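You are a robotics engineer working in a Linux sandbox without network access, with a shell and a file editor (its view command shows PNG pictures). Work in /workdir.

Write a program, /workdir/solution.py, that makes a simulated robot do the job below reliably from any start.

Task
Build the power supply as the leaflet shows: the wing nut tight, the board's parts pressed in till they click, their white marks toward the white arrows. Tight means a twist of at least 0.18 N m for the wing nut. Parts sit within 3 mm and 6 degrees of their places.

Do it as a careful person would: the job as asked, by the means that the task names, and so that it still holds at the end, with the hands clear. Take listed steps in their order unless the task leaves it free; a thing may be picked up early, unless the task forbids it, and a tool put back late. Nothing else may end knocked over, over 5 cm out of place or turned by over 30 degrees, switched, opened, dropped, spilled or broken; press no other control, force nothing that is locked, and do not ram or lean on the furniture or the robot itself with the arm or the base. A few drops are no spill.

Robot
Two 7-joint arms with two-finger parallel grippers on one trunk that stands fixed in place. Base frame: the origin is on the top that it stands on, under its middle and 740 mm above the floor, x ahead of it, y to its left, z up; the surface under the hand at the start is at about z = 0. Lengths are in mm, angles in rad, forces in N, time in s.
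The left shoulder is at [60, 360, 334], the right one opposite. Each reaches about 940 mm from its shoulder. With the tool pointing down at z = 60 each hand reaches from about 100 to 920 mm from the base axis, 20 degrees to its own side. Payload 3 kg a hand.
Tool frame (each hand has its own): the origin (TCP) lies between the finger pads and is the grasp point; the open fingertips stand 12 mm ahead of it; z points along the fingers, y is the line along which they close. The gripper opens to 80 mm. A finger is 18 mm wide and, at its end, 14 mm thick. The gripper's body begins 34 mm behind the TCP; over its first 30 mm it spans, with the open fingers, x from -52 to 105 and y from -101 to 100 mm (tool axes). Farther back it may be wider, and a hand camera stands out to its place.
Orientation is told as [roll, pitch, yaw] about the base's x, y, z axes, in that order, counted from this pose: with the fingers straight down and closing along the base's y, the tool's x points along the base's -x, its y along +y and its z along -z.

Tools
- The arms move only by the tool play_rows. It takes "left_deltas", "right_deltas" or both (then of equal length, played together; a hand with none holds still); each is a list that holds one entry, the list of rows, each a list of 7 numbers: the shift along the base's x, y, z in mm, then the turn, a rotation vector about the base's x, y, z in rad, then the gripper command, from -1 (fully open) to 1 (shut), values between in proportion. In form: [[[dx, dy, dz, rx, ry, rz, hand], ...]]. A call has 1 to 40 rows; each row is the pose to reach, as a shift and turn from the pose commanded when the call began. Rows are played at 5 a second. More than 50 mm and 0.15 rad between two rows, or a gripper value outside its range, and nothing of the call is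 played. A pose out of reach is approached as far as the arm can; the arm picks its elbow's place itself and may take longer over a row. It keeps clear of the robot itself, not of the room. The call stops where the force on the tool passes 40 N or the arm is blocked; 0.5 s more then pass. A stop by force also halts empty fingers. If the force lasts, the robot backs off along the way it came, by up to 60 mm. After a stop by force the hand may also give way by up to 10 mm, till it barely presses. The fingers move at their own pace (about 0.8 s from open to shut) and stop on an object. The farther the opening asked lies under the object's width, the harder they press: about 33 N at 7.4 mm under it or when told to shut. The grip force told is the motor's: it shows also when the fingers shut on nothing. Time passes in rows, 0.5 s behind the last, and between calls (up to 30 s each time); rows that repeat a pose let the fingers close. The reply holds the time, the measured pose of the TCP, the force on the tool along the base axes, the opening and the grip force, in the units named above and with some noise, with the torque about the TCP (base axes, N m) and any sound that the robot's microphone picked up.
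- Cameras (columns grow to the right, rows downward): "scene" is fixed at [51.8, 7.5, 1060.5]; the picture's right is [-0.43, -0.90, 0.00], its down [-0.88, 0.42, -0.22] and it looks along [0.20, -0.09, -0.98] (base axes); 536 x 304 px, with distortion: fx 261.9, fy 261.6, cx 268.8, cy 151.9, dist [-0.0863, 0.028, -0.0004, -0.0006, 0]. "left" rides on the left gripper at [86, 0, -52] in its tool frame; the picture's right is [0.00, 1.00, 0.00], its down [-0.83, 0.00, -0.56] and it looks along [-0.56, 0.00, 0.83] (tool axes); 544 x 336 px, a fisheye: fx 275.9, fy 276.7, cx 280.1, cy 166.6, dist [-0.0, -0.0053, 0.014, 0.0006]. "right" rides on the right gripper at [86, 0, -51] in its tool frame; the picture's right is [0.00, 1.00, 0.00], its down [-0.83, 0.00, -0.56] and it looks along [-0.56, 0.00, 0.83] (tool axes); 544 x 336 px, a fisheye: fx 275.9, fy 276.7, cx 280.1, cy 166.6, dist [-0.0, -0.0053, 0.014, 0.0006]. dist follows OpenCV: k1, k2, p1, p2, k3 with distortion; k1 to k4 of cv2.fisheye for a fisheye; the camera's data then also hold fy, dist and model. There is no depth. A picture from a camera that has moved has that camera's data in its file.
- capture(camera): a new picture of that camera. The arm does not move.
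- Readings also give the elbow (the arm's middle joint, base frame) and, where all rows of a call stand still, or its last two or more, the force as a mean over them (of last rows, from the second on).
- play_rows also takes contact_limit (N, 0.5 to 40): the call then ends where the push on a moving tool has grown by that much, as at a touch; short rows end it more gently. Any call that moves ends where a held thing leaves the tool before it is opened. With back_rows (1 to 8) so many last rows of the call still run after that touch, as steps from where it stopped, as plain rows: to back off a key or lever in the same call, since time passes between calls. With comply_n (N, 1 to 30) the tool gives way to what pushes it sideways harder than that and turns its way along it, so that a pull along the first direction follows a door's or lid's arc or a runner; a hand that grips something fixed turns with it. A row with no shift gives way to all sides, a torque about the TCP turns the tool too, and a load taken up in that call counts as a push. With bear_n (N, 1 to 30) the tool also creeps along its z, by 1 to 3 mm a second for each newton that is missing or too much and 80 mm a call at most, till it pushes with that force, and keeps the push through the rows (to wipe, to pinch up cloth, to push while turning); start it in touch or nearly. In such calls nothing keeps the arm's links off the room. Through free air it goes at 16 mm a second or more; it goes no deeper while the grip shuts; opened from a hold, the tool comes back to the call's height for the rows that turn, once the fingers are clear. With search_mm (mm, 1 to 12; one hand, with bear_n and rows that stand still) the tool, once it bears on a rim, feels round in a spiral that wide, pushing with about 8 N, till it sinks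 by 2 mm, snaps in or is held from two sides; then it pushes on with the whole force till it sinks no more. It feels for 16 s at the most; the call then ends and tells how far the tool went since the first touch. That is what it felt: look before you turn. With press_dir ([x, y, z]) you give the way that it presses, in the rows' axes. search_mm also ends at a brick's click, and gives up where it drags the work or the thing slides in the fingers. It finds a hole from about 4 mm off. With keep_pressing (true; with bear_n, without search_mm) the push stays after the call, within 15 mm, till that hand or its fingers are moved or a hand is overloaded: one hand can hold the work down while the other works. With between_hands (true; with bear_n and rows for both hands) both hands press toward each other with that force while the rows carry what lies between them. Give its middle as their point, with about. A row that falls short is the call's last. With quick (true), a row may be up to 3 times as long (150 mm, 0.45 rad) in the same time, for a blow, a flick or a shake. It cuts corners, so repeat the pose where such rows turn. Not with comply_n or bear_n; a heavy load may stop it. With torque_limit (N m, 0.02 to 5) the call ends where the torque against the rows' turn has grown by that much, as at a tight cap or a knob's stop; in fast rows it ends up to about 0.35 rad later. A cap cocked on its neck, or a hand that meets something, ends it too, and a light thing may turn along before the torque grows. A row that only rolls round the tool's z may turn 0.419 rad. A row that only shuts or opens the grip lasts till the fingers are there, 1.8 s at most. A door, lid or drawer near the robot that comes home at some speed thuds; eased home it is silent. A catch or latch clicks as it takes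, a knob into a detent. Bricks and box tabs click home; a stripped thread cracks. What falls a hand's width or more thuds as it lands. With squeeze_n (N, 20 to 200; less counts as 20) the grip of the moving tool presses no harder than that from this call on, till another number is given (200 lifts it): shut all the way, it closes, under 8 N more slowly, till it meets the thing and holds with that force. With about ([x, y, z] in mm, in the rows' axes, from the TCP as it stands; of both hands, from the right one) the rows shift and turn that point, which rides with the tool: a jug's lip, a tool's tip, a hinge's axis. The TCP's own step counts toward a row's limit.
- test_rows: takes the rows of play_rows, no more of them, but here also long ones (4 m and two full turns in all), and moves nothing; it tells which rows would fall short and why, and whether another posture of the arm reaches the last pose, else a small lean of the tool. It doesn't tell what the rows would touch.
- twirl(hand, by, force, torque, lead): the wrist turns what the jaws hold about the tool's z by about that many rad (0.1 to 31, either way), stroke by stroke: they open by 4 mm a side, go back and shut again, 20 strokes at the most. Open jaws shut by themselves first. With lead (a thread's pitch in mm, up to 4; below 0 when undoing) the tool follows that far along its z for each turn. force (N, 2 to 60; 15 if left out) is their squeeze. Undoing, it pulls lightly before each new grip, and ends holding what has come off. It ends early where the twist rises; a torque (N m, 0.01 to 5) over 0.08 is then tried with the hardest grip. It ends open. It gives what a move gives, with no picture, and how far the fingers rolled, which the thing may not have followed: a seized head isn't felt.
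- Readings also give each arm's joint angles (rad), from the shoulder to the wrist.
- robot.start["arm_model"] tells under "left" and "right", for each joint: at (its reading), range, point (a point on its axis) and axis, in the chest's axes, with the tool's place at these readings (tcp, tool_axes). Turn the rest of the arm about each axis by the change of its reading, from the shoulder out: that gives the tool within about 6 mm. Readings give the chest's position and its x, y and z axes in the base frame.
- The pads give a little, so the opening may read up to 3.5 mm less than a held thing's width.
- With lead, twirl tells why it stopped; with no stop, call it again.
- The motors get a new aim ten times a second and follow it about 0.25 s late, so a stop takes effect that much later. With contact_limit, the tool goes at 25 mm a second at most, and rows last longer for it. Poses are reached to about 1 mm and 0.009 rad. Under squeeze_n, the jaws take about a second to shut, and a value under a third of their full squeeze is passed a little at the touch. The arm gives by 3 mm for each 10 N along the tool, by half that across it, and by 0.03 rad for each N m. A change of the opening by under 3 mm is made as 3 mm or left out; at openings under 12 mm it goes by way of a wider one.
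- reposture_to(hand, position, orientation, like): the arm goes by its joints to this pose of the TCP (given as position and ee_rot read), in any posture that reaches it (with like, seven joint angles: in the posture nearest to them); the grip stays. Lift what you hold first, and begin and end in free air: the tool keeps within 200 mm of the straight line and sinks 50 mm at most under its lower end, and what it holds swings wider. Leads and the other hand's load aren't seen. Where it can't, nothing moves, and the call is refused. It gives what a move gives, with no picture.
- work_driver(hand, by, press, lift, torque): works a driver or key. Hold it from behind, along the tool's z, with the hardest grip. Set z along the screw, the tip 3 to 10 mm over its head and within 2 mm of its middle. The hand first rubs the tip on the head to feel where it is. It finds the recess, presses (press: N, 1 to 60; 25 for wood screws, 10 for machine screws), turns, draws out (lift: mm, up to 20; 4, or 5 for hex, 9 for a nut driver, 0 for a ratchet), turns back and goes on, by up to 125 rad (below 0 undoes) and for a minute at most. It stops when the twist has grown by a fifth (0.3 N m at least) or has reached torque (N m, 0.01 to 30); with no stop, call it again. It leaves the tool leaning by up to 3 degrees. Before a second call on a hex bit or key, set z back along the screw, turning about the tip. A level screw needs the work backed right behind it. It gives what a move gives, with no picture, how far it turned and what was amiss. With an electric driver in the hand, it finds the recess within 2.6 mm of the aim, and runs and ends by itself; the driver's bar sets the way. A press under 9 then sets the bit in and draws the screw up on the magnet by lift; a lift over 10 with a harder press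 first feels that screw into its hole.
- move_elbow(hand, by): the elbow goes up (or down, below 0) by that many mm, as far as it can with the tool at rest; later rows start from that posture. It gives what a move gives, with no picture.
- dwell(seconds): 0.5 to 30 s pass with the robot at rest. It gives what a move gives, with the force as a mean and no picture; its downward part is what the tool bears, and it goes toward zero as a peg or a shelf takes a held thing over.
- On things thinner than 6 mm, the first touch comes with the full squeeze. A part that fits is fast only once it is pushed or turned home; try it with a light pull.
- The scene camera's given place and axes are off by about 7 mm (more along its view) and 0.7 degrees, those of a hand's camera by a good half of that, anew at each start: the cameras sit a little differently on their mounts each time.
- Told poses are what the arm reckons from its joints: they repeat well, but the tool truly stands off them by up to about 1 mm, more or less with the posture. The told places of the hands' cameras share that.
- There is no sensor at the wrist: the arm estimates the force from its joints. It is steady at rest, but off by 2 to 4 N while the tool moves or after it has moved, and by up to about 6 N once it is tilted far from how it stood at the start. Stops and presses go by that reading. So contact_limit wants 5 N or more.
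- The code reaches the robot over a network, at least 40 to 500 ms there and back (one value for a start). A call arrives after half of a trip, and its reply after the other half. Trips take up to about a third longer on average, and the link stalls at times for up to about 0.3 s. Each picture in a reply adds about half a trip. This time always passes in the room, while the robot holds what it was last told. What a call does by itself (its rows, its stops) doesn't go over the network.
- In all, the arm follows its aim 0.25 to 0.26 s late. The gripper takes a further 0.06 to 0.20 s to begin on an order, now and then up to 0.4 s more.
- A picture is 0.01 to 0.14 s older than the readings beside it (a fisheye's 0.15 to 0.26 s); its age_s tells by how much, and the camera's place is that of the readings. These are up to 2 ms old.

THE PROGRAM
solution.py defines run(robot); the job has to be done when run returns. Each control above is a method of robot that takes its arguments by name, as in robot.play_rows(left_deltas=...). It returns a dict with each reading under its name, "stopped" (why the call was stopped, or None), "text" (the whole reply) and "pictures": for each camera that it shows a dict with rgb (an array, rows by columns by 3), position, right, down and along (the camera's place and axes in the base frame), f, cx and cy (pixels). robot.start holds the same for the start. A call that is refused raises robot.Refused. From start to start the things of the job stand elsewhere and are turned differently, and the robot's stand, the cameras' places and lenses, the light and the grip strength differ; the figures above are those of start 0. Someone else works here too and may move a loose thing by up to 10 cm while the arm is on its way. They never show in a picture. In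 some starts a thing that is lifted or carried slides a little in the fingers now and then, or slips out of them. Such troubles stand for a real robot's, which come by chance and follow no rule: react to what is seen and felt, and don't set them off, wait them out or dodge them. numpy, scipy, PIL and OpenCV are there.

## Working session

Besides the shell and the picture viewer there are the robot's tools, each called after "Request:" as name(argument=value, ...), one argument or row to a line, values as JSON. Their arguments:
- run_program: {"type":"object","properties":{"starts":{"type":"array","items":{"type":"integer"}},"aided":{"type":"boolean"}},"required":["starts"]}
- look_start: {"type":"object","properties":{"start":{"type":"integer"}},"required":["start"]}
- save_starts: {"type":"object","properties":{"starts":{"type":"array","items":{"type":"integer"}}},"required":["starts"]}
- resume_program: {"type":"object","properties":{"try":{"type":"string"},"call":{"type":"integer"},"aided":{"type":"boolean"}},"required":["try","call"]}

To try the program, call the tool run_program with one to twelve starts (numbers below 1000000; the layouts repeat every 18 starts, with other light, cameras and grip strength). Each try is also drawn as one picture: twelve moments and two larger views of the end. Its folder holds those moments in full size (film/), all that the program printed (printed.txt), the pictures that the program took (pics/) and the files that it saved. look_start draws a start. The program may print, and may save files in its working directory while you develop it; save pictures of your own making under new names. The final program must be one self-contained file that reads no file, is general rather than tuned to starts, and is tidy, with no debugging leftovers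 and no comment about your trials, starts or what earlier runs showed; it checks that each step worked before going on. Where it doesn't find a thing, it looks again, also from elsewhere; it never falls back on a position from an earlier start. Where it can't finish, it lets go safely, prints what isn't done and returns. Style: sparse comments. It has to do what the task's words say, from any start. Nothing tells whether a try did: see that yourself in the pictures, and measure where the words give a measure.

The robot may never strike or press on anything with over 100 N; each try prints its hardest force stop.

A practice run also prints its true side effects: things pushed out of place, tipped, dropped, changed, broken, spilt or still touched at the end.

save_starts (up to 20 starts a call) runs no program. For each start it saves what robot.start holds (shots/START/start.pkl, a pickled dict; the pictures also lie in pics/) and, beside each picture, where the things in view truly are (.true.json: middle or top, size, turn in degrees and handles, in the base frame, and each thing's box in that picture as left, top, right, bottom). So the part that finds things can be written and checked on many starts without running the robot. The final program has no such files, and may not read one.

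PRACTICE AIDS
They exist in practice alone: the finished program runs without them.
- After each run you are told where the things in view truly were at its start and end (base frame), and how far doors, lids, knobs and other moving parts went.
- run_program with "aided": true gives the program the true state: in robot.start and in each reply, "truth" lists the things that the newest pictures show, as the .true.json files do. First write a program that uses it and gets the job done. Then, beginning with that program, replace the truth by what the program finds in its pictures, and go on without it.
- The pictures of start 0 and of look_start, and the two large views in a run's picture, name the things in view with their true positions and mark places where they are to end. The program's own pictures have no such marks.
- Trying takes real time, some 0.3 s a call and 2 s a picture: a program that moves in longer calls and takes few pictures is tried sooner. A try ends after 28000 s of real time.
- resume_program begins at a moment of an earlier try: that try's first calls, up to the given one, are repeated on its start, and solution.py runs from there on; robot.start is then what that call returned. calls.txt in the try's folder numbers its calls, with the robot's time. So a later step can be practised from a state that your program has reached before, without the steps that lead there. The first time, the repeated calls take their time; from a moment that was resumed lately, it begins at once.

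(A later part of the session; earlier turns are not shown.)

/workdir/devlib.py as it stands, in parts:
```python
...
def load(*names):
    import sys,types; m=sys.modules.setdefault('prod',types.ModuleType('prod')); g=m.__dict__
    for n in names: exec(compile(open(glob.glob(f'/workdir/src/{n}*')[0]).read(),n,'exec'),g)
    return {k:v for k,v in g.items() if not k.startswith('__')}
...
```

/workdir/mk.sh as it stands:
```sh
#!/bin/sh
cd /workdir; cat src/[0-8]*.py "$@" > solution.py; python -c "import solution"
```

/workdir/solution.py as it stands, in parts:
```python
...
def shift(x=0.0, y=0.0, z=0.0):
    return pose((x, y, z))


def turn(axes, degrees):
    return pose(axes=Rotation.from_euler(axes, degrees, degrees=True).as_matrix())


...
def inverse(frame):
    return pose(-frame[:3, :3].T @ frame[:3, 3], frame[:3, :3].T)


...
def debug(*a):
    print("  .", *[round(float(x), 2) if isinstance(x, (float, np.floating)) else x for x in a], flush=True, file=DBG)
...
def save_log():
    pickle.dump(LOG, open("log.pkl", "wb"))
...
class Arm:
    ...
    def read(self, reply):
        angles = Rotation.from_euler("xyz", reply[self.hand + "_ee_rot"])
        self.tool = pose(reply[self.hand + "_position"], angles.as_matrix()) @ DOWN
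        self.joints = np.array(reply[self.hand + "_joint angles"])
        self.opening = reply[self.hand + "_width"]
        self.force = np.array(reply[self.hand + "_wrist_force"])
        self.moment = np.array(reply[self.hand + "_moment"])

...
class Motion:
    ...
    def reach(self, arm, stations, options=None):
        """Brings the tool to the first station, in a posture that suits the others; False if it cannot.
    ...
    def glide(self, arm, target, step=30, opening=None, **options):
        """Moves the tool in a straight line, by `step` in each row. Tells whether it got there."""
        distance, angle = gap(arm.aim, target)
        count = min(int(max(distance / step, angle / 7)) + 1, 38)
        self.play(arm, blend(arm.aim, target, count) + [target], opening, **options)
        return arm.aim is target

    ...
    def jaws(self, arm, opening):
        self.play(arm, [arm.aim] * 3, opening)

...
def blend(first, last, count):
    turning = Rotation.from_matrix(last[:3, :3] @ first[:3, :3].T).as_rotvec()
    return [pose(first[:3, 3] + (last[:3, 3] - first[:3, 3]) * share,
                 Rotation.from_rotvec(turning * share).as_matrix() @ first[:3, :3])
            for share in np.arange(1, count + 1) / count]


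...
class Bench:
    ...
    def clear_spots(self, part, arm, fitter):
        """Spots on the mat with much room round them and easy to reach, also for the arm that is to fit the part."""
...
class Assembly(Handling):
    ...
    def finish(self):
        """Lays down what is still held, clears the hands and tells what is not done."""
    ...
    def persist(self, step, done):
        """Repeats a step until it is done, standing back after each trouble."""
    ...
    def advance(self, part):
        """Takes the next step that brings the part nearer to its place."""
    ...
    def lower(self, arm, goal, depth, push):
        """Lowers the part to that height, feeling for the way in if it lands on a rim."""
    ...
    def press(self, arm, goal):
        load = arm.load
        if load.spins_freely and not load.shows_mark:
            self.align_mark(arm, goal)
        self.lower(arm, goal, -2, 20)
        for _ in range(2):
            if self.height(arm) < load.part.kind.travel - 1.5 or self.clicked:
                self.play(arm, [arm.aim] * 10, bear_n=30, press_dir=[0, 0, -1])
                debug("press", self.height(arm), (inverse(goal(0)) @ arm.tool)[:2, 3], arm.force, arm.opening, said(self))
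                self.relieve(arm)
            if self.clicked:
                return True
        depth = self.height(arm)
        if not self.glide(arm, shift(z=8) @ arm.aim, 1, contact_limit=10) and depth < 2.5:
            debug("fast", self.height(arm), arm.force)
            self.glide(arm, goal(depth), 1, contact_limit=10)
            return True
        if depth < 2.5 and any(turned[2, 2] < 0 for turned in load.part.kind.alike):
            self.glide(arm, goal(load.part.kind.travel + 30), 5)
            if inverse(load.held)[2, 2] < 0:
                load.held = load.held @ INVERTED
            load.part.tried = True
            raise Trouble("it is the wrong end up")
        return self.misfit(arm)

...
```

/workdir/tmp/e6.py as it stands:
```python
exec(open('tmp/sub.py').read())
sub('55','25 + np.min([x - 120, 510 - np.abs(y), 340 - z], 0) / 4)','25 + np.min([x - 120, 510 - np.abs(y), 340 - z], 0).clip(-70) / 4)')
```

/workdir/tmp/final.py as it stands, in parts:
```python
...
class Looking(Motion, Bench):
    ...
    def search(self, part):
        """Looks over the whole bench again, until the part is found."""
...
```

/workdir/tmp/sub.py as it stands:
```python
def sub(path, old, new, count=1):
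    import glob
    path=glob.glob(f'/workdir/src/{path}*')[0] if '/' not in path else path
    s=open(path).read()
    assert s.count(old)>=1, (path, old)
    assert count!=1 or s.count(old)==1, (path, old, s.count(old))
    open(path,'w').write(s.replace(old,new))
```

Request:
run_program(
  starts=[37,49,34,1,5,11],
  aided=true,
)

```text
start 37: the program ran to its end; ended at 318 s after 181 calls; force stops 0; side effects: none; picture: runs/033_start37/film.png
truly, at the start (base frame, mm): transformer seat middle [465.0, 452.0, 8.0], turned 172.0 degrees; toroid transformer middle [196.0, 138.0, 14.0], turned -172.0 degrees; clamp disc middle [427.0, 262.0, 8.0], turned 26.0 degrees; wing nut middle [607.0, 292.0, 7.0], turned 82.0 degrees; can capacitor middle [607.0, -318.0, 13.0], turned -22.0 degrees; can capacitor middle [516.0, -355.0, 13.0], turned -137.0 degrees; regulator card middle [400.0, -265.0, 35.0], turned -98.0 degrees; heat sink middle [372.0, -451.0, 11.0], turned 170.0 degrees; cartridge fuse middle [255.0, -150.0, 5.0], turned 30.0 degrees; plug-in relay middle [266.0, -375.0, 14.0], turned 73.0 degrees; pointer knob middle [530.0, -259.0, 10.0], turned 169.0 degrees; terminal plug middle [530.0, -163.0, 8.0], turned 162.0 degrees; parts holder middle [399.0, -293.0, 11.0], turned -98.0 degrees; power supply leaflet middle [662.0, 2.0, 133.0], turned -89.0 degrees; power supply chassis middle [385.0, 20.0, 30.0], turned -90.0 degrees
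truly, at the end (base frame, mm): transformer seat middle [465.0, 452.0, 8.0], turned 172.0 degrees; clamp disc middle [427.0, 262.0, 8.0], turned 26.0 degrees; can capacitor middle [607.0, -318.0, 13.0], turned -22.0 degrees; can capacitor middle [516.0, -355.0, 13.0], turned -137.0 degrees; regulator card middle [419.0, -50.0, 41.0], turned -90.0 degrees; heat sink middle [372.0, -451.0, 11.0], turned 170.0 degrees; cartridge fuse middle [255.0, -150.0, 5.0], turned 30.0 degrees; plug-in relay middle [266.0, -375.0, 14.0], turned 73.0 degrees; pointer knob middle [530.0, -259.0, 10.0], turned 169.0 degrees; terminal plug middle [530.0, -163.0, 8.0], turned 162.0 degrees
Not done: seat (not fitted), toroid (not fitted), disc (not fitted), nut (not fitted), capacitor (not fitted), capacitor (not fitted), sink (not fitted), fuse (not fitted), relay (not fitted), knob (not fitted), plug (not fitted)
end 280.5693402290344 59.964687831 318.2 503

start 49: the program ran to its end; ended at 380 s after 196 calls; force stops 0; side effects: none; picture: runs/033_start49/film.png
truly, at the start (base frame, mm): transformer seat middle [237.0, 163.0, 8.0], turned 129.0 degrees; toroid transformer middle [376.0, 171.0, 14.0], turned -98.0 degrees; clamp disc middle [153.0, 58.0, 8.0], turned 165.0 degrees; wing nut middle [519.0, 315.0, 7.0], turned -152.0 degrees; can capacitor middle [344.0, -284.0, 13.0], turned 46.0 degrees; can capacitor middle [395.0, -559.0, 13.0], turned -10.0 degrees; regulator card middle [263.0, -384.0, 35.0], turned -85.0 degrees; heat sink middle [378.0, -369.0, 11.0], turned -92.0 degrees; cartridge fuse middle [446.0, -439.0, 5.0], turned 117.0 degrees; plug-in relay middle [159.0, -60.0, 14.0], turned -71.0 degrees; pointer knob middle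 [460.0, -337.0, 10.0], turned -156.0 degrees; terminal plug middle [245.0, -576.0, 8.0], turned 158.0 degrees; power supply leaflet middle [527.0, -35.0, 133.0], turned -88.0 degrees; power supply chassis middle [285.0, -80.0, 30.0], turned -90.0 degrees; parts holder middle [268.0, -412.0, 11.0], turned -85.0 degrees
truly, at the end (base frame, mm): transformer seat middle [237.0, 163.0, 8.0], turned 129.0 degrees; toroid transformer middle [376.0, 171.0, 14.0], turned -98.0 degrees; clamp disc middle [153.0, 58.0, 8.0], turned 165.0 degrees; can capacitor middle [344.0, -284.0, 13.0], turned 46.0 degrees; can capacitor middle [395.0, -559.0, 13.0], turned -10.0 degrees; regulator card middle [319.0, -150.0, 41.0], turned -90.0 degrees; heat sink middle [378.0, -369.0, 11.0], turned -92.0 degrees; cartridge fuse middle [446.0, -439.0, 5.0], turned 117.0 degrees; plug-in relay middle [159.0, -60.0, 14.0], turned -71.0 degrees; pointer knob middle [460.0, -337.0, 10.0], turned -156.0 degrees; terminal plug middle [245.0, -576.0, 8.0], turned 158.0 degrees
Not done: seat (not fitted), toroid (not fitted), disc (not fitted), nut (not fitted), capacitor (not fitted), capacitor (not fitted), sink (not fitted), fuse (not fitted), relay (not fitted), knob (not fitted), plug (not fitted)
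end 326.19300532341003 76.639467216 380.3 503

start 34: the program ran to its end; ended at 372 s after 193 calls; force stops 0; side effects: none; picture: runs/033_start34/film.png
truly, at the start (base frame, mm): transformer seat middle [285.0, 374.0, 8.0], turned 159.0 degrees; toroid transformer middle [467.0, 280.0, 14.0], turned -99.0 degrees; clamp disc middle [492.0, 385.0, 8.0], turned 162.0 degrees; wing nut middle [384.0, 234.0, 7.0], turned -22.0 degrees; can capacitor middle [433.0, -270.0, 13.0], turned 168.0 degrees; can capacitor middle [442.0, 76.0, 13.0], turned -166.0 degrees; regulator card middle [274.0, -266.0, 35.0], turned -92.0 degrees; heat sink middle [554.0, -196.0, 11.0], turned -77.0 degrees; cartridge fuse middle [464.0, -327.0, 5.0], turned 164.0 degrees; plug-in relay middle [463.0, -63.0, 14.0], turned -98.0 degrees; pointer knob middle [420.0, -460.0, 10.0], turned -151.0 degrees; terminal plug middle [321.0, -218.0, 8.0], turned 150.0 degrees; power supply leaflet middle [618.0, 96.0, 133.0], turned -90.0 degrees; power supply chassis middle [335.0, 20.0, 30.0], turned -90.0 degrees; parts holder middle [275.0, -294.0, 11.0], turned -92.0 degrees
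truly, at the end (base frame, mm): transformer seat middle [285.0, 374.0, 8.0], turned 159.0 degrees; toroid transformer middle [467.0, 280.0, 14.0], turned -99.0 degrees; clamp disc middle [492.0, 385.0, 8.0], turned 162.0 degrees; wing nut middle [384.0, 234.0, 7.0], turned -22.0 degrees; can capacitor middle [433.0, -270.0, 13.0], turned 168.0 degrees; can capacitor middle [442.0, 76.0, 13.0], turned -166.0 degrees; regulator card middle [369.0, -50.0, 41.0], turned -90.0 degrees; heat sink middle [554.0, -196.0, 11.0], turned -77.0 degrees; cartridge fuse middle [464.0, -327.0, 5.0], turned 164.0 degrees; plug-in relay middle [463.0, -63.0, 14.0], turned -98.0 degrees; pointer knob middle [420.0, -460.0, 10.0], turned -151.0 degrees; terminal plug middle [321.0, -218.0, 8.0], turned 150.0 degrees
Not done: seat (not fitted), toroid (not fitted), disc (not fitted), nut (not fitted), capacitor (not fitted), capacitor (not fitted), sink (not fitted), fuse (not fitted), relay (not fitted), knob (not fitted), plug (not fitted)
end 320.0123074054718 73.919972165 371.8 510

start 1: the program ran to its end; ended at 382 s after 182 calls; force stops 0; side effects: none; picture: runs/033_start1/film.png
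truly, at the start (base frame, mm): transformer seat middle [465.0, 452.0, 8.0], turned 172.0 degrees; toroid transformer middle [196.0, 138.0, 14.0], turned -172.0 degrees; clamp disc middle [427.0, 262.0, 8.0], turned 26.0 degrees; wing nut middle [607.0, 292.0, 7.0], turned 82.0 degrees; can capacitor middle [607.0, -318.0, 13.0], turned -22.0 degrees; can capacitor middle [516.0, -355.0, 13.0], turned -137.0 degrees; regulator card middle [400.0, -265.0, 35.0], turned -98.0 degrees; heat sink middle [372.0, -451.0, 11.0], turned 170.0 degrees; cartridge fuse middle [255.0, -150.0, 5.0], turned 30.0 degrees; plug-in relay middle [266.0, -375.0, 14.0], turned 73.0 degrees; pointer knob middle [530.0, -259.0, 10.0], turned 169.0 degrees; terminal plug middle [530.0, -163.0, 8.0], turned 162.0 degrees; parts holder middle [399.0, -293.0, 11.0], turned -98.0 degrees; power supply leaflet middle [662.0, 2.0, 133.0], turned -89.0 degrees; power supply chassis middle [385.0, 20.0, 30.0], turned -90.0 degrees
truly, at the end (base frame, mm): transformer seat middle [465.0, 452.0, 8.0], turned 172.0 degrees; toroid transformer middle [196.0, 138.0, 14.0], turned -172.0 degrees; clamp disc middle [427.0, 262.0, 8.0], turned 26.0 degrees; wing nut middle [607.0, 292.0, 7.0], turned 82.0 degrees; can capacitor middle [607.0, -318.0, 13.0], turned -22.0 degrees; can capacitor middle [516.0, -355.0, 13.0], turned -137.0 degrees; regulator card middle [419.0, -50.0, 41.0], turned -90.0 degrees; heat sink middle [372.0, -451.0, 11.0], turned 170.0 degrees; cartridge fuse middle [255.0, -150.0, 5.0], turned 30.0 degrees; plug-in relay middle [266.0, -375.0, 14.0], turned 73.0 degrees; pointer knob middle [530.0, -259.0, 10.0], turned 169.0 degrees; terminal plug middle [530.0, -163.0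, 8.0], turned 162.0 degrees
Not done: seat (not fitted), toroid (not fitted), disc (not fitted), nut (not fitted), capacitor (not fitted), capacitor (not fitted), sink (not fitted), fuse (not fitted), relay (not fitted), knob (not fitted), plug (not fitted)
end 307.0420391559601 72.805769772 381.4 498

start 5: the program ran to its end; ended at 391 s after 176 calls; force stops 0; side effects: none; picture: runs/033_start5/film.png
truly, at the start (base frame, mm): transformer seat middle [207.0, 229.0, 8.0], turned 120.0 degrees; toroid transformer middle [634.0, 255.0, 14.0], turned -22.0 degrees; clamp disc middle [421.0, 231.0, 8.0], turned 20.0 degrees; wing nut middle [348.0, 172.0, 7.0], turned 151.0 degrees; can capacitor middle [235.0, -334.0, 13.0], turned 40.0 degrees; can capacitor middle [545.0, -388.0, 13.0], turned 52.0 degrees; regulator card middle [357.0, -316.0, 35.0], turned -90.0 degrees; heat sink middle [467.0, -228.0, 11.0], turned 105.0 degrees; cartridge fuse middle [294.0, -508.0, 5.0], turned -121.0 degrees; plug-in relay middle [536.0, -451.0, 14.0], turned -32.0 degrees; pointer knob middle [293.0, -378.0, 10.0], turned 29.0 degrees; terminal plug middle [264.0, -240.0, 8.0], turned 166.0 degrees; power supply leaflet middle [662.0, -74.0, 133.0], turned -89.0 degrees; parts holder middle [360.0, -344.0, 11.0], turned -90.0 degrees; power supply chassis middle [385.0, -30.0, 30.0], turned -90.0 degrees
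truly, at the end (base frame, mm): clamp disc middle [421.0, 231.0, 8.0], turned 20.0 degrees; wing nut middle [348.0, 172.0, 7.0], turned 151.0 degrees; can capacitor middle [235.0, -334.0, 13.0], turned 40.0 degrees; can capacitor middle [545.0, -388.0, 13.0], turned 52.0 degrees; regulator card middle [420.0, -100.0, 41.0], turned -90.0 degrees; heat sink middle [467.0, -228.0, 11.0], turned 105.0 degrees; cartridge fuse middle [294.0, -508.0, 5.0], turned -121.0 degrees; plug-in relay middle [536.0, -451.0, 14.0], turned -32.0 degrees; pointer knob middle [293.0, -378.0, 10.0], turned 29.0 degrees; terminal plug middle [264.0, -240.0, 8.0], turned 166.0 degrees
Not done: seat (not fitted), toroid (not fitted), disc (not fitted), nut (not fitted), capacitor (not fitted), capacitor (not fitted), sink (not fitted), fuse (not fitted), relay (not fitted), knob (not fitted), plug (not fitted)
end 312.0704379081726 72.313876901 390.5 509

start 11: the program ran to its end; ended at 366 s after 187 calls; force stops 0; side effects: none; picture: runs/033_start11/film.png
truly, at the start (base frame, mm): transformer seat middle [525.0, 260.0, 8.0], turned 55.0 degrees; toroid transformer middle [150.0, 178.0, 14.0], turned -3.0 degrees; clamp disc middle [325.0, 247.0, 8.0], turned -71.0 degrees; wing nut middle [345.0, 452.0, 7.0], turned 176.0 degrees; can capacitor middle [111.0, -62.0, 13.0], turned 112.0 degrees; can capacitor middle [122.0, -153.0, 13.0], turned -40.0 degrees; regulator card middle [257.0, -267.0, 35.0], turned -90.0 degrees; heat sink middle [411.0, -207.0, 11.0], turned -119.0 degrees; cartridge fuse middle [432.0, -95.0, 5.0], turned 48.0 degrees; plug-in relay middle [187.0, -221.0, 14.0], turned 88.0 degrees; pointer knob middle [322.0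, -353.0, 10.0], turned -1.0 degrees; terminal plug middle [310.0, -278.0, 8.0], turned 8.0 degrees; power supply leaflet middle [562.0, -74.0, 133.0], turned -90.0 degrees
truly, at the end (base frame, mm): transformer seat middle [525.0, 260.0, 8.0], turned 55.0 degrees; toroid transformer middle [150.0, 178.0, 14.0], turned -3.0 degrees; clamp disc middle [325.0, 247.0, 8.0], turned -71.0 degrees; can capacitor middle [111.0, -62.0, 13.0], turned 112.0 degrees; can capacitor middle [122.0, -153.0, 13.0], turned -40.0 degrees; regulator card middle [319.0, -50.0, 41.0], turned -90.0 degrees; heat sink middle [411.0, -207.0, 11.0], turned -119.0 degrees; cartridge fuse middle [432.0, -95.0, 5.0], turned 48.0 degrees; plug-in relay middle [187.0, -221.0, 14.0], turned 88.0 degrees; pointer knob middle [322.0, -353.0, 10.0], turned -1.0 degrees; terminal plug middle [310.0, -278.0, 8.0], turned 8.0 degrees
Not done: seat (not fitted), toroid (not fitted), disc (not fitted), nut (not fitted), capacitor (not fitted), capacitor (not fitted), sink (not fitted), fuse (not fitted), relay (not fitted), knob (not fitted), plug (not fitted)
end 312.0381178855896 71.584437289 366.0 501
```

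```bash
cd /workdir && for s in 37 49 34 1 5 11; do echo "--- $s"; grep "plan\|grip\|TROUBLE\|drag\|stopped \|inspect\|fitted" runs/033_start$s/dbg.txt | cut -c1-150; done
```

```text
--- 37
  . inspect card 2 0.87 2.59 [ 402.   -265.53   33.68] 0.64 (array([ 2.  , -0.53, -1.32]), -98.0, 2)
  . plan plan_fitting right (1, 180, 0) [ 0.  -0.   6.5] 0.0 57
  . grip 43.5 44 [-0.22 -0.13  0.15  0.24  0.19  0.12] 37.8
  . inspect card 2 0.84 5.49 [204.17  21.3    4.75] 90.74 (array([0.17, 0.3 , 1.75]), 156.0, 90)
  . inspect card 2 0.82 5.28 [204.05  21.12   5.36] 90.59 (array([0.05, 0.12, 2.36]), 156.0, 90)
  . plan plan_handover left (1, 180, -90) [ 8.5 -0.  -7. ] 0.86 57
  . grip 42.8 44 [ 0.36  0.07 -0.43  0.07 -0.13  0.03] 38.0
  . grip 1.0 1.7 [-0.08  0.15  0.42 -0.1  -0.02 -0.  ] 37.8
  . touch 7.72 [-0.04  0.14] [-1.8  0.5  0.9] ["stopped in row 4 (right hand): the force on the tool changed by as much as was asked; the commanded po
  . HEARD ['the right tool went since the first touch: [-0.2, -0.6, -7.1]', 'heard: snap', 'stopped in row 4 (right hand): it sank and bears again, or
  . search 0.22 [0.6  0.39] [0.6 0.2 1.8] ['the right tool went since the first touch: [-0.2, -0.6, -7.1]', 'heard: snap', 'stopped in row 4 (right ha
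  . fitted 0.77 0.46 0.92 [ 0.13  0.26  0.36 -0.04  0.92  0.06] (array([ 2.14,  0.85, -0.55]), -90.0, 0)
--- 49
  . inspect card 2 0.9 3.06 [ 265.33 -383.12   33.36] 1.4 (array([ 2.33,  0.88, -1.64]), -85.0, 2)
  . plan plan_fitting left (1, 180, 0) [ 0.  -0.   6.5] 0.0 57
  . grip 43.2 44 [-0.59  0.26  0.31 -0.16 -0.31  0.21] 43.0
  . inspect card 2 0.74 5.03 [485.53 446.24   3.41] 101.66 (array([ 0.53, -0.76,  0.41]), 43.0, 99)
  . inspect card 2 0.75 5.07 [484.34 444.83   5.36] 101.02 (array([-0.66, -2.17,  2.36]), 43.0, 99)
  . plan plan_handover left (1, 180, -100) [ 7.39 -0.   -8.3 ] 0.56 57
  . grip 42.8 44 [ 0.11  0.25 -0.62  0.08 -0.42 -0.27] 42.7
  . grip 43.0 44 [-0.62 -0.04  1.34 -0.06  0.05 -0.07] 43.0
  . touch 4.39 [1.49 0.14] [0.8 2.5 1.2] ["stopped in row 7 (right hand): the force on the tool changed by as much as was asked; the commanded pose no
  . fitted 0.8 1.03 1.29 [ 0.66  0.23  0.76 -0.4   1.12 -0.49] (array([ 2.05, -0.3 , -0.12]), -90.0, 2)
--- 34
  . inspect card 2 0.89 2.64 [ 275.22 -266.42   35.19] 0.34 (array([ 1.22, -0.42,  0.19]), -92.0, 2)
  . plan plan_fitting right (0, 90, 0) [-0.  -0.  19.5] 0.06 14.7
  . grip 0.7 1.7 [-0.19  0.2  -0.27 -0.13  0.23  0.04] 40.0
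  . inspect card 2 0.76 5.28 [146.41 176.06   5.59] 89.77 (array([0.41, 0.06, 2.59]), -152.0, 90)
  . inspect card 2 0.82 4.96 [145.89 176.5    4.74] 89.7 (array([-0.11,  0.5 ,  1.74]), -152.0, 90)
  . plan plan_handover left (1, 180, -90) [10.5 -0.  -7. ] 2.09 57
  . grip 42.8 44 [ 0.59 -0.29 -0.43  0.21  0.28  0.31] 39.8
  . grip 0.7 1.7 [-0.13  0.08  0.26 -0.32  0.29 -0.27] 40.3
  . touch 7.17 [-0.41  0.42] [-3.5 -2.2  1.1] ["stopped in row 5 (right hand): the force on the tool changed by as much as was asked; the commanded po
  . HEARD ['the right tool went since the first touch: [0.0, -0.6, -7.2]', 'heard: snap', 'stopped in row 4 (right hand): it sank and bears again, or 
  . search -0.23 [0.26 0.33] [-4.1 -2.3  0.3] ['the right tool went since the first touch: [0.0, -0.6, -7.2]', 'heard: snap', 'stopped in row 4 (right
  . fitted 0.89 0.39 0.44 [ 0.1  -0.19  0.33  0.36  0.26  0.04] (array([2.32, 0.26, 0.54]), -90.0, 0)
--- 1
  . inspect card 2 0.83 2.67 [ 401.9  -265.16   34.89] 0.46 (array([ 1.9 , -0.16, -0.11]), -98.0, 2)
  . plan plan_fitting right (1, 180, 0) [ 0. -0.  5.] 0.0 57
  . grip 43.4 44 [ 0.01 -0.24 -0.45 -0.09  0.28  0.04] 41.7
  . inspect card 2 0.79 5.06 [193.5   53.81   3.69] 89.71 (array([1.5 , 1.81, 0.69]), -129.0, 90)
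  . inspect card 2 0.72 5.31 [190.48  51.8    4.99] 89.48 (array([-1.52, -0.2 ,  1.99]), -129.0, 90)
  . plan plan_handover left (1, 180, -110) [10.81 -0.    9.07] 2.29 57
  . grip 42.7 44 [-0.39  0.68 -0.05  0.19 -0.34  0.08] 42.1
  . grip 0.8 1.7 [ 0.22  0.91 -0.21  1.61 -1.13  0.43] 42.2
  . touch 6.12 [0.34 0.15] [-0.9 -1.8  0.7] ["stopped in row 5 (right hand): the force on the tool changed by as much as was asked; the commanded pose
  . HEARD ['the right tool went since the first touch: [0.3, 0.0, -5.9]', 'heard: snap', 'stopped in row 4 (right hand): it sank and bears again, or i
  . search 0.12 [-0.14  0.56] [-2.2  0.1  0. ] ['the right tool went since the first touch: [0.3, 0.0, -5.9]', 'heard: snap', 'stopped in row 4 (right
  . fitted 0.69 1.82 1.73 [-1.78  0.39 -0.08  0.67  1.4  -0.76] (array([2.39, 0.28, 0.12]), -90.0, 1)
--- 5
  . inspect card 2 0.9 2.01 [ 359.93 -316.26   34.75] 0.44 (array([ 2.93, -0.26, -0.25]), -90.0, 2)
  . plan plan_fitting right (1, 180, -20) [ 1.2  -0.    8.29] 2.1 57
  . grip 43.2 44 [-1.83 -0.28  1.63 -0.14  0.49  0.13] 44.0
  . inspect card 2 0.73 5.35 [253.64  49.25   4.54] 101.13 (array([ 0.64, -0.75,  1.54]), 83.0, 99)
  . inspect card 2 0.71 5.05 [253.74  48.77   5.72] 100.09 (array([ 0.74, -1.23,  2.72]), 83.0, 99)
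  . plan plan_handover left (1, 180, -80) [ 8.37 -0.   -9.52] 1.05 57
  . grip 42.9 44 [-0.05 -0.33  0.14 -0.34  0.35 -0.12] 43.7
  . grip 43.2 44 [-0.02  0.17  0.07  0.11  0.18 -0.03] 44.2
  . touch 4.28 [0.11 0.01] [ 1.4  0.  -0.9] ["stopped in row 6 (right hand): the force on the tool changed by as much as was asked; the commanded pose
  . fitted 0.85 0.67 4.15 [0.35 0.42 0.39 0.15 4.14 0.27] (array([1.  , 0.5 , 0.41]), -90.0, 4)
--- 11
  . inspect card 2 0.88 1.63 [ 259.53 -266.79   34.57] 1.2 (array([ 2.53,  0.21, -0.43]), -90.0, 2)
  . plan plan_fitting left (1, 180, 0) [ 0. -0.  5.] 0.0 57
  . grip 43.3 44 [-0.64 -0.07  0.41 -0.23  0.12 -0.08] 39.3
  . inspect card 2 0.73 4.69 [473.24 450.27   4.94] 89.96 (array([ 0.24, -0.73,  1.94]), -129.0, 90)
  . inspect card 2 0.88 5.34 [473.65 449.95   5.07] 90.1 (array([ 0.65, -1.05,  2.07]), -129.0, 90)
  . plan plan_handover left (1, 180, -90) [ 8.5 -0.  -7. ] 0.86 57
  . grip 42.7 44 [ 0.15 -0.23 -0.06 -0.33  0.14  0.28] 39.3
  . grip 0.9 1.7 [ 0.79  0.38 -0.68  0.61  0.63 -0.38] 39.4
  . touch 8.54 [-0.24  0.46] [-1.7  1.3  0.4] ["stopped in row 3 (right hand): the force on the tool changed by as much as was asked; the commanded po
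  . HEARD ['the right tool went since the first touch: [-0.2, 1.7, -7.7]', 'heard: snap', 'stopped in row 4 (right hand): it sank and bears again, or 
  . search 0.95 [1.33 0.41] [-1.5 -0.9  2. ] ['the right tool went since the first touch: [-0.2, 1.7, -7.7]', 'heard: snap', 'stopped in row 4 (right 
  . fitted 0.71 0.48 2.09 [ 0.16  0.31 -0.33  0.2   1.85 -0.95] (array([ 2.01,  0.08, -0.15]), -90.0, 0)
```

```bash
cd /workdir && tail -22 runs/033_start5/dbg.txt | cut -c1-220; grep -h "fitted" runs/03[0-3]_*/dbg.txt | awk '{print $5}' | sort -n | tail -12 | tr '\n' ' '
```

```text
  . handover 1.34 (1, 0, 0) [-0.   0.  18.5] 0.02 [328.47  12.17 168.1 ]
  . load 42.9 0.72 0.72  [-0.04  0.15  0.67] 0.8 [-0.75  0.15  1.05] 0.88 (array([2.08, 1.47, 2.14]), 2.0, 51)
  . close_in 26 0.8 2.28 [-0.81  1.56  0.04  0.04  0.68  0.14] (array([0.63, 0.77, 1.5 ]), 2.0, 51)
  . close_in 0 0.8 2.88 [-0.6   1.75 -0.35 -0.02  0.88  0.24] (array([0.36, 1.17, 1.47]), 2.0, 51)
  . close_in None 0.8 3.61 [-0.48  1.79 -0.6  -0.03  0.81  0.14] (array([0.26, 1.43, 1.4 ]), 2.0, 51)
  . grip 43.2 44 [-0.02  0.17  0.07  0.11  0.18 -0.03] 44.2
  . marks [0. 0. 0.]
  . forces [-2.1 -0.9  4.3] [ 2.8 -0.3 -1.2]
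  . load 43.2 0.76 0.76  [-0.01  0.16  0.41] 0.14 [ 0.57  0.19 -0.05] 0.16 (array([0.05, 2.59, 2.06]), 2.0, 51)
  . load 43.2 0.79 0.79  [-0.01  0.03  0.1 ] 0.15 [-0.2   0.03  0.25] 0.15 (array([1.93, 0.86, 0.02]), -90.0, 0)
  . board 0.9 [-1.22  0.86 -0.26 -0.05  0.19  0.3 ]
  . load 43.2 0.69 0.7  [ 0. -0.  0.] 0.14 [ 1.35  0.04 -1.11] 0.14 (array([2.22, 0.75, 0.61]), -90.0, 0)
  . board 0.9 [ 0.3   0.3   0.25 -0.01 -0.01  0.04]
  . touch 4.28 [0.11 0.01] [ 1.4  0.  -0.9] ["stopped in row 6 (right hand): the force on the tool changed by as much as was asked; the commanded pose now lies on the row's line, as far along as t"]
  . HEARD ['heard: snap']
  . press -1.31 [-2.79  0.57] [-2.8 -8.7 29.7] 43.2 ['heard: snap']
  . astray None 8.32 0.29 [ 0.48  0.3   0.12  2.56 -0.14  0.27  0.73]
  . relieve [ 4.  -3.2  8.7]
  . relieve [ 5.9 -1.8  3. ]
  . board 0.91 [-0.06 -0.28 -0.31 -0.02  0.06 -0.06]
  . fitted 0.85 0.67 4.15 [0.35 0.42 0.39 0.15 4.14 0.27] (array([1.  , 0.5 , 0.41]), -90.0, 4)
  . reposture off right None (1.3324729934266195, 0.20838891727713987) [ 0.24  0.   -0.24 -0.   -0.    0.    0.  ] [-0.09 -0.01  0.18  2.36  0.08  0.5   0.63]
2.95 3.21 3.38 3.38 3.47 4.08 4.15 4.31 4.47 5.13 6.17 6.78 
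```

```bash
cd /workdir && python - <<'E'
import re,glob
rows=[]
for f in sorted(glob.glob('runs/0[23][0-9]_*/dbg.txt')):
    name=None; last=''; touch=''
    for l in open(f):
        if l.startswith('  . == '): name=l.split()[2]
        if l.startswith('  . press'): last=l.strip()[:60]
        if l.startswith('  . touch'): touch=l.strip()[:30]
        if l.startswith('  . fitted'):
            m=re.search(r'\), (-?[\d.]+), (\d+)\)',l)
            if m and name not in('seat','toroid','disc'):
                yaw,tilt=float(m[1]),int(m[2]); e=min(abs(yaw+90),abs(yaw-90)); t=min(tilt,180-tilt)
                if name=='fuse' or name=='sink' and t>45: t=abs(t-90) if t>45 else t
                rows.append((f[5:-8],name,e,t,touch,last))
print(len(rows))
for r in rows:
    if r[2]>=3 or r[3]>=3: print(r)
import collections
for n in set(r[1] for r in rows): print(n,collections.Counter(r[3] for r in rows if r[1]==n))
E
```

```text
220
('027_start0', 'capacitor', 4.0, 0, '. touch 3.12 [-0.09 -0.18] [1.', ". press 0.22 [ 0.13 -0.52] [-6.8 10.7 29.5] 22.9 ['heard: sn")
('027_start11', 'nut', 62.0, 0, '. touch 11.05 [-0.07  0.03] [-', '')
('027_start11', 'fuse', 0.0, 25, '. touch 4.26 [-0.06  0.29] [-1', '. press -3.33 [-0.94  0.28] [-5.9 -5.6 29.6] 8.8 []')
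('027_start11', 'knob', 4.0, 0, '. touch 0.5 [-0.29 -0.31] [-1.', ". press -1.6 [-0.96 -0.16] [-5.3 -5.7 29.4] 23.1 ['heard: sn")
('027_start2', 'capacitor', 6.0, 0, '. touch 9.39 [ 0.57 -0.58] [-0', '. press 0.49 [ 0.8  -0.14] [-1.5  9.  31. ] 24.0 []')
('027_start2', 'knob', 11.0, 0, '. touch 12.73 [-0.65  0.04] [-', '. press -2.87 [0.53 0.89] [ 0.2 -0.4 23.6] 23.0 []')
('027_start3', 'nut', 28.0, 0, '. touch 6.56 [0.63 0.29] [ 1.6', '')
('027_start3', 'capacitor', 3.0, 0, '. touch 8.4 [-0.06  0.1 ] [ 0.', '. press -0.39 [-0.26  0.31] [-9.1  5.3 30.9] 23.9 []')
('027_start3', 'capacitor', 4.0, 0, '. touch 6.8 [-0.04 -0.32] [ 0.', ". press -1.09 [-0.75 -0.15] [-7.4  4.6 31. ] 23.9 ['heard: s")
('027_start3', 'knob', 20.0, 0, '. touch 10.68 [-0.73 -0.43] [-', ". press -1.43 [-0.71 -0.13] [-6.1 -9.1 30.4] 22.9 ['heard: s")
('027_start5', 'nut', 23.0, 0, '. touch 9.39 [ 0.21 -0.35] [ 0', '')
('027_start5', 'capacitor', 3.0, 0, '. touch 10.13 [ 0.72 -0.21] [ ', '. press 1.03 [1.44 0.18] [-7.  -6.6 29. ] 23.8 []')
('027_start5', 'knob', 4.0, 0, '. touch 11.43 [0.99 0.1 ] [ 2.', ". press -0.58 [-0.93 -0.38] [-5.9 -1.3 29.6] 22.9 ['stops so")
('027_start8', 'nut', 49.0, 0, '. touch 10.22 [1.21 0.24] [ 1.', '')
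('027_start8', 'knob', 5.0, 0, '. touch 0.42 [-0.17  0.08] [ 0', ". press -2.38 [ 0.51 -0.04] [ 0.7 -7.2 29.1] 22.8 ['heard: s")
('029_start27', 'capacitor', 3.0, 0, '. touch 8.83 [0.14 0.12] [-0.9', '. press 0.23 [ 0.13 -0.04] [-9.2 -8.5 30. ] 23.9 []')
('030_start21', 'relay', 0.0, 4, '. touch 5.05 [-0.9   0.27] [2.', '. press 1.84 [-1.17  0.23] [-1.   4.  27.8] 26.9 []')
('030_start25', 'capacitor', 3.0, 0, '. touch 8.6 [1.11 0.08] [-1.4 ', '. press 0.4 [ 1.18 -0.06] [-10.   12.5  31.4] 23.9 []')
('030_start30', 'capacitor', 8.0, 0, '. touch 0.59 [-0.49 -0.56] [-1', ". press -0.72 [-0.44 -0.49] [-3.7  7.4 31.2] 23.7 ['heard: s")
('030_start30', 'capacitor', 8.0, 0, '. touch 0.59 [-0.49 -0.56] [-1', ". press -0.72 [-0.44 -0.49] [-3.7  7.4 31.2] 23.7 ['heard: s")
('030_start30', 'card', 0.0, 3, '. touch 7.58 [2.89 0.04] [0.1 ', '. press 0.67 [-1.05  0.27] [-4.3 -5.  31.3] 43.2 []')
('030_start33', 'fuse', 0.0, 45, '. touch 7.52 [-0.26 -0.07] [-0', ". press -0.48 [ 1.77 -0.26] [-5.2 -7.3 29.2] 8.7 ['stops so ")
('031_start1', 'capacitor', 4.0, 0, '. touch 7.58 [-0.73  0.1 ] [-1', '. press -1.21 [-1.22  0.05] [-10.  -11.6  30.5] 23.9 []')
('031_start1', 'capacitor', 4.0, 0, '. touch 7.58 [-0.73  0.1 ] [-1', '. press -1.21 [-1.22  0.05] [-10.  -11.6  30.5] 23.9 []')
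('031_start4', 'knob', 3.0, 0, '. touch 1.38 [0.36 0.36] [-1.8', ". press -1.52 [0.37 0.35] [ -7.7 -10.3  28.7] 22.8 ['heard: ")
('032_start45', 'fuse', 0.0, 45, '. touch 5.94 [0.3  0.15] [-2.4', '. press -0.05 [ 1.41 -0.07] [-5.5  7.7 29.6] 8.8 []')
('033_start5', 'card', 0.0, 4, '. touch 4.28 [0.11 0.01] [ 1.4', ". press -1.31 [-2.79  0.57] [-2.8 -8.7 29.7] 43.2 ['heard: s")
card Counter({0: 15, 1: 10, 2: 6, 3: 1, 4: 1})
nut Counter({0: 4})
plug Counter({0: 11, 1: 9, 2: 3})
capacitor Counter({0: 61})
relay Counter({0: 17, 1: 7, 4: 1})
fuse Counter({1: 11, 0: 8, 2: 3, 45: 2, 25: 1})
sink Counter({0: 23})
knob Counter({0: 26})
```

```bash
cd /workdir && cat > tmp/e1.py <<'E'
exec(open('tmp/sub.py').read())
sub('80','''        self.lower(arm, goal, -2, 20)
        for _ in range(2):
''','''        self.lower(arm, goal, -2, 20)
        entry = arm.tool
        for _ in range(2):
''')
sub('80','''            if self.clicked:
                return True
        depth =''','''            if self.clicked:
                drift = (arm.tool - entry)[:2, 3]     # the arm gives sideways under the push, which leans a tall part
                if np.linalg.norm(drift) > 1.5:
                    self.glide(arm, shift(*-drift) @ arm.aim, 0.5)
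                    debug("straighten", drift, (arm.tool - entry)[:2, 3], arm.force)
                return True
        depth =''')
E
python tmp/e1.py; cat > exp6.py <<'E'

import traceback, resource
class Drill(Assembly):
    dropped = False
    def fit(self, arm, home, postures):
        part = arm.load.part
        if part.name == "card" and not self.dropped:
            self.dropped = True
            spots = self.clear_spots(part, arm, arm)[:60:2]
            for spot in spots:
                if any(self.reach(arm, [shift(*spot[:2], 60) @ turn("z", yaw) @ turn("y", 42) @ inverse(arm.load.held)]) for yaw in (30, 120, 210, 300)): break
            arm.load = None
            return self.jaws(arm, 70)
        return super().fit(arm, home, postures)
    def play(self, arm, targets, opening=None, **options):
        if options.get("bear_n") == 30:
            targets = blend(arm.aim, shift(3) @ arm.aim, len(targets))
        return super().play(arm, targets, opening, **options)
def run(robot):
    t0=time.time(); c=Drill(robot)
    c.parts = [c.parts[6], c.parts[9]] + c.parts[:6] + c.parts[7:9] + c.parts[10:]
    try:
        c.persist(c.survey, lambda: c.first_views)
        for part in c.parts[:2]:
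            debug("==", part.name, round(time.process_time()), c.reply["time"])
            c.persist(lambda: c.advance(part), lambda: part.fitted is not None)
    except Exception: print(traceback.format_exc())
    finally:
        c.finish()
        save_log()
    print('end',time.time()-t0,time.process_time(),c.reply['time'],resource.getrusage(resource.RUSAGE_SELF).ru_maxrss//1024)
E
./mk.sh exp6.py; python -c "import ast;ast.parse(open('/workdir/solution.py').read())"
```

```text
(no output)
```

Request:
run_program(
  starts=[37,49,34,12,5,11],
  aided=true,
)

```text
start 37: the program ran to its end; ended at 486 s after 283 calls; force stops 0; side effects: none; picture: runs/034_start37/film.png
truly, at the start (base frame, mm): transformer seat middle [465.0, 452.0, 8.0], turned 172.0 degrees; toroid transformer middle [196.0, 138.0, 14.0], turned -172.0 degrees; clamp disc middle [427.0, 262.0, 8.0], turned 26.0 degrees; wing nut middle [607.0, 292.0, 7.0], turned 82.0 degrees; can capacitor middle [607.0, -318.0, 13.0], turned -22.0 degrees; can capacitor middle [516.0, -355.0, 13.0], turned -137.0 degrees; regulator card middle [400.0, -265.0, 35.0], turned -98.0 degrees; heat sink middle [372.0, -451.0, 11.0], turned 170.0 degrees; cartridge fuse middle [255.0, -150.0, 5.0], turned 30.0 degrees; plug-in relay middle [266.0, -375.0, 14.0], turned 73.0 degrees; pointer knob middle [530.0, -259.0, 10.0], turned 169.0 degrees; terminal plug middle [530.0, -163.0, 8.0], turned 162.0 degrees; parts holder middle [399.0, -293.0, 11.0], turned -98.0 degrees; power supply leaflet middle [662.0, 2.0, 133.0], turned -89.0 degrees; power supply chassis middle [385.0, 20.0, 30.0], turned -90.0 degrees
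truly, at the end (base frame, mm): transformer seat middle [465.0, 452.0, 8.0], turned 172.0 degrees; toroid transformer middle [196.0, 138.0, 14.0], turned -172.0 degrees; clamp disc middle [427.0, 262.0, 8.0], turned 26.0 degrees; can capacitor middle [607.0, -318.0, 13.0], turned -22.0 degrees; can capacitor middle [516.0, -355.0, 13.0], turned -137.0 degrees; regulator card middle [419.0, -50.0, 41.0], turned -90.0 degrees; heat sink middle [372.0, -451.0, 11.0], turned 170.0 degrees; cartridge fuse middle [255.0, -150.0, 5.0], turned 30.0 degrees; plug-in relay middle [349.0, 2.0, 36.0], turned -90.0 degrees; pointer knob middle [530.0, -259.0, 10.0], turned 169.0 degrees; terminal plug middle [530.0, -163.0, 8.0], turned 162.0 degrees
Not done: seat (not fitted), toroid (not fitted), disc (not fitted), nut (not fitted), capacitor (not fitted), capacitor (not fitted), sink (not fitted), fuse (not fitted), knob (not fitted), plug (not fitted)
end 394.4574499130249 91.882169226 485.7 511

start 49: the program ran to its end; ended at 891 s after 442 calls; force stops 1, the hardest at 41 N; side effects: none; picture: runs/034_start49/film.png
truly, at the start (base frame, mm): transformer seat middle [237.0, 163.0, 8.0], turned 129.0 degrees; toroid transformer middle [376.0, 171.0, 14.0], turned -98.0 degrees; clamp disc middle [153.0, 58.0, 8.0], turned 165.0 degrees; wing nut middle [519.0, 315.0, 7.0], turned -152.0 degrees; can capacitor middle [344.0, -284.0, 13.0], turned 46.0 degrees; can capacitor middle [395.0, -559.0, 13.0], turned -10.0 degrees; regulator card middle [263.0, -384.0, 35.0], turned -85.0 degrees; heat sink middle [378.0, -369.0, 11.0], turned -92.0 degrees; cartridge fuse middle [446.0, -439.0, 5.0], turned 117.0 degrees; plug-in relay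 middle [159.0, -60.0, 14.0], turned -71.0 degrees; pointer knob middle [460.0, -337.0, 10.0], turned -156.0 degrees; terminal plug middle [245.0, -576.0, 8.0], turned 158.0 degrees; power supply leaflet middle [527.0, -35.0, 133.0], turned -88.0 degrees; power supply chassis middle [285.0, -80.0, 30.0], turned -90.0 degrees; parts holder middle [268.0, -412.0, 11.0], turned -85.0 degrees
truly, at the end (base frame, mm): transformer seat middle [237.0, 163.0, 8.0], turned 129.0 degrees; toroid transformer middle [376.0, 171.0, 14.0], turned -98.0 degrees; clamp disc middle [153.0, 58.0, 8.0], turned 165.0 degrees; wing nut middle [519.0, 315.0, 7.0], turned -152.0 degrees; can capacitor middle [344.0, -284.0, 13.0], turned 46.0 degrees; can capacitor middle [395.0, -559.0, 13.0], turned -10.0 degrees; regulator card middle [319.0, -150.0, 41.0], turned -90.0 degrees; heat sink middle [378.0, -369.0, 11.0], turned -92.0 degrees; cartridge fuse middle [446.0, -439.0, 5.0], turned 117.0 degrees; plug-in relay middle [249.0, -98.0, 36.0], turned -90.0 degrees; pointer knob middle [460.0, -337.0, 10.0], turned -156.0 degrees; terminal plug middle [245.0, -576.0, 8.0], turned 158.0 degrees
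Not done: seat (not fitted), toroid (not fitted), disc (not fitted), nut (not fitted), capacitor (not fitted), capacitor (not fitted), sink (not fitted), fuse (not fitted), knob (not fitted), plug (not fitted)
end 601.114645242691 164.390765144 891.1 541

start 34: the program ran to its end; ended at 697 s after 360 calls; force stops 0; side effects: none; picture: runs/034_start34/film.png
truly, at the start (base frame, mm): transformer seat middle [285.0, 374.0, 8.0], turned 159.0 degrees; toroid transformer middle [467.0, 280.0, 14.0], turned -99.0 degrees; clamp disc middle [492.0, 385.0, 8.0], turned 162.0 degrees; wing nut middle [384.0, 234.0, 7.0], turned -22.0 degrees; can capacitor middle [433.0, -270.0, 13.0], turned 168.0 degrees; can capacitor middle [442.0, 76.0, 13.0], turned -166.0 degrees; regulator card middle [274.0, -266.0, 35.0], turned -92.0 degrees; heat sink middle [554.0, -196.0, 11.0], turned -77.0 degrees; cartridge fuse middle [464.0, -327.0, 5.0], turned 164.0 degrees; plug-in relay middle [463.0, -63.0, 14.0], turned -98.0 degrees; pointer knob middle [420.0, -460.0, 10.0], turned -151.0 degrees; terminal plug middle [321.0, -218.0, 8.0], turned 150.0 degrees; power supply leaflet middle [618.0, 96.0, 133.0], turned -90.0 degrees; power supply chassis middle [335.0, 20.0, 30.0], turned -90.0 degrees; parts holder middle [275.0, -294.0, 11.0], turned -92.0 degrees
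truly, at the end (base frame, mm): transformer seat middle [285.0, 374.0, 8.0], turned 159.0 degrees; toroid transformer middle [467.0, 280.0, 14.0], turned -99.0 degrees; clamp disc middle [492.0, 385.0, 8.0], turned 162.0 degrees; wing nut middle [384.0, 234.0, 7.0], turned -22.0 degrees; can capacitor middle [433.0, -270.0, 13.0], turned 168.0 degrees; can capacitor middle [442.0, 76.0, 13.0], turned -166.0 degrees; regulator card middle [369.0, -50.0, 41.0], turned -90.0 degrees; heat sink middle [554.0, -196.0, 11.0], turned -77.0 degrees; plug-in relay middle [299.0, 2.0, 36.0], turned -90.0 degrees; pointer knob middle [420.0, -460.0, 10.0], turned -151.0 degrees; terminal plug middle [321.0, -218.0, 8.0], turned 150.0 degrees
Not done: seat (not fitted), toroid (not fitted), disc (not fitted), nut (not fitted), capacitor (not fitted), capacitor (not fitted), sink (not fitted), fuse (not fitted), knob (not fitted), plug (not fitted)
end 500.57777309417725 119.276069998 696.6 545

start 12: the program ran to its end; ended at 830 s after 418 calls; force stops 0; side effects: none; picture: runs/034_start12/film.png
truly, at the start (base frame, mm): transformer seat middle [470.0, 257.0, 8.0], turned 76.0 degrees; toroid transformer middle [147.0, 75.0, 14.0], turned -115.0 degrees; clamp disc middle [305.0, 338.0, 8.0], turned 49.0 degrees; wing nut middle [305.0, 224.0, 7.0], turned -91.0 degrees; can capacitor middle [405.0, -196.0, 13.0], turned 121.0 degrees; can capacitor middle [403.0, -269.0, 13.0], turned 99.0 degrees; regulator card middle [307.0, -267.0, 35.0], turned -90.0 degrees; heat sink middle [207.0, -125.0, 11.0], turned -81.0 degrees; cartridge fuse middle [251.0, -306.0, 5.0], turned -82.0 degrees; plug-in relay middle [448.0, 80.0, 14.0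], turned 104.0 degrees; pointer knob middle [417.0, -381.0, 10.0], turned 138.0 degrees; terminal plug middle [446.0, -35.0, 8.0], turned 164.0 degrees; power supply leaflet middle [617.0, -26.0, 133.0], turned -92.0 degrees; power supply chassis middle [335.0, 20.0, 30.0], turned -90.0 degrees
truly, at the end (base frame, mm): can capacitor middle [405.0, -196.0, 13.0], turned 121.0 degrees; can capacitor middle [403.0, -269.0, 13.0], turned 99.0 degrees; regulator card middle [368.0, -50.0, 41.0], turned -90.0 degrees; heat sink middle [207.0, -125.0, 11.0], turned -81.0 degrees; cartridge fuse middle [251.0, -306.0, 5.0], turned -82.0 degrees; plug-in relay middle [299.0, 2.0, 36.0], turned -90.0 degrees; pointer knob middle [417.0, -381.0, 10.0], turned 138.0 degrees; terminal plug middle [446.0, -35.0, 8.0], turned 164.0 degrees
Not done: seat (not fitted), toroid (not fitted), disc (not fitted), nut (not fitted), capacitor (not fitted), capacitor (not fitted), sink (not fitted), fuse (not fitted), knob (not fitted), plug (not fitted)
end 629.1210811138153 190.105212338 829.5 540

start 5: the program ran to its end; ended at 540 s after 260 calls; force stops 2, the hardest at 40 N; side effects: none; picture: runs/034_start5/film.png
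truly, at the start (base frame, mm): transformer seat middle [207.0, 229.0, 8.0], turned 120.0 degrees; toroid transformer middle [634.0, 255.0, 14.0], turned -22.0 degrees; clamp disc middle [421.0, 231.0, 8.0], turned 20.0 degrees; wing nut middle [348.0, 172.0, 7.0], turned 151.0 degrees; can capacitor middle [235.0, -334.0, 13.0], turned 40.0 degrees; can capacitor middle [545.0, -388.0, 13.0], turned 52.0 degrees; regulator card middle [357.0, -316.0, 35.0], turned -90.0 degrees; heat sink middle [467.0, -228.0, 11.0], turned 105.0 degrees; cartridge fuse middle [294.0, -508.0, 5.0], turned -121.0 degrees; plug-in relay middle [536.0, -451.0, 14.0], turned -32.0 degrees; pointer knob middle [293.0, -378.0, 10.0], turned 29.0 degrees; terminal plug middle [264.0, -240.0, 8.0], turned 166.0 degrees; power supply leaflet middle [662.0, -74.0, 133.0], turned -89.0 degrees; parts holder middle [360.0, -344.0, 11.0], turned -90.0 degrees; power supply chassis middle [385.0, -30.0, 30.0], turned -90.0 degrees
truly, at the end (base frame, mm): toroid transformer middle [634.0, 255.0, 14.0], turned -22.0 degrees; clamp disc middle [421.0, 231.0, 8.0], turned 20.0 degrees; wing nut middle [348.0, 172.0, 7.0], turned 151.0 degrees; can capacitor middle [235.0, -334.0, 13.0], turned 40.0 degrees; can capacitor middle [545.0, -388.0, 13.0], turned 52.0 degrees; regulator card middle [419.0, -100.0, 41.0], turned -90.0 degrees; heat sink middle [467.0, -228.0, 11.0], turned 105.0 degrees; cartridge fuse middle [294.0, -508.0, 5.0], turned -121.0 degrees; plug-in relay middle [349.0, -48.0, 36.0], turned -90.0 degrees; pointer knob middle [293.0, -378.0, 10.0], turned 29.0 degrees; terminal plug middle [264.0, -240.0, 8.0], turned 166.0 degrees
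Not done: seat (not fitted), toroid (not fitted), disc (not fitted), nut (not fitted), capacitor (not fitted), capacitor (not fitted), sink (not fitted), fuse (not fitted), knob (not fitted), plug (not fitted)
end 380.8461344242096 84.826379878 540.1 503

start 11: the program ran to its end; ended at 474 s after 251 calls; force stops 0; side effects: none; picture: runs/034_start11/film.png
truly, at the start (base frame, mm): transformer seat middle [525.0, 260.0, 8.0], turned 55.0 degrees; toroid transformer middle [150.0, 178.0, 14.0], turned -3.0 degrees; clamp disc middle [325.0, 247.0, 8.0], turned -71.0 degrees; wing nut middle [345.0, 452.0, 7.0], turned 176.0 degrees; can capacitor middle [111.0, -62.0, 13.0], turned 112.0 degrees; can capacitor middle [122.0, -153.0, 13.0], turned -40.0 degrees; regulator card middle [257.0, -267.0, 35.0], turned -90.0 degrees; heat sink middle [411.0, -207.0, 11.0], turned -119.0 degrees; cartridge fuse middle [432.0, -95.0, 5.0], turned 48.0 degrees; plug-in relay middle [187.0, -221.0, 14.0], turned 88.0 degrees; pointer knob middle [322.0, -353.0, 10.0], turned -1.0 degrees; terminal plug middle [310.0, -278.0, 8.0], turned 8.0 degrees; power supply leaflet middle [562.0, -74.0, 133.0], turned -90.0 degrees
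truly, at the end (base frame, mm): transformer seat middle [525.0, 260.0, 8.0], turned 55.0 degrees; toroid transformer middle [150.0, 178.0, 14.0], turned -3.0 degrees; clamp disc middle [325.0, 247.0, 8.0], turned -71.0 degrees; can capacitor middle [111.0, -62.0, 13.0], turned 112.0 degrees; can capacitor middle [122.0, -153.0, 13.0], turned -40.0 degrees; regulator card middle [319.0, -50.0, 41.0], turned -90.0 degrees; heat sink middle [411.0, -207.0, 11.0], turned -119.0 degrees; cartridge fuse middle [432.0, -95.0, 5.0], turned 48.0 degrees; plug-in relay middle [249.0, 2.0, 36.0], turned -90.0 degrees; pointer knob middle [322.0, -353.0, 10.0], turned -1.0 degrees; terminal plug middle [310.0, -278.0, 8.0], turned 8.0 degrees
Not done: seat (not fitted), toroid (not fitted), disc (not fitted), nut (not fitted), capacitor (not fitted), capacitor (not fitted), sink (not fitted), fuse (not fitted), knob (not fitted), plug (not fitted)
end 366.74195647239685 70.569961826 474.4 507
```

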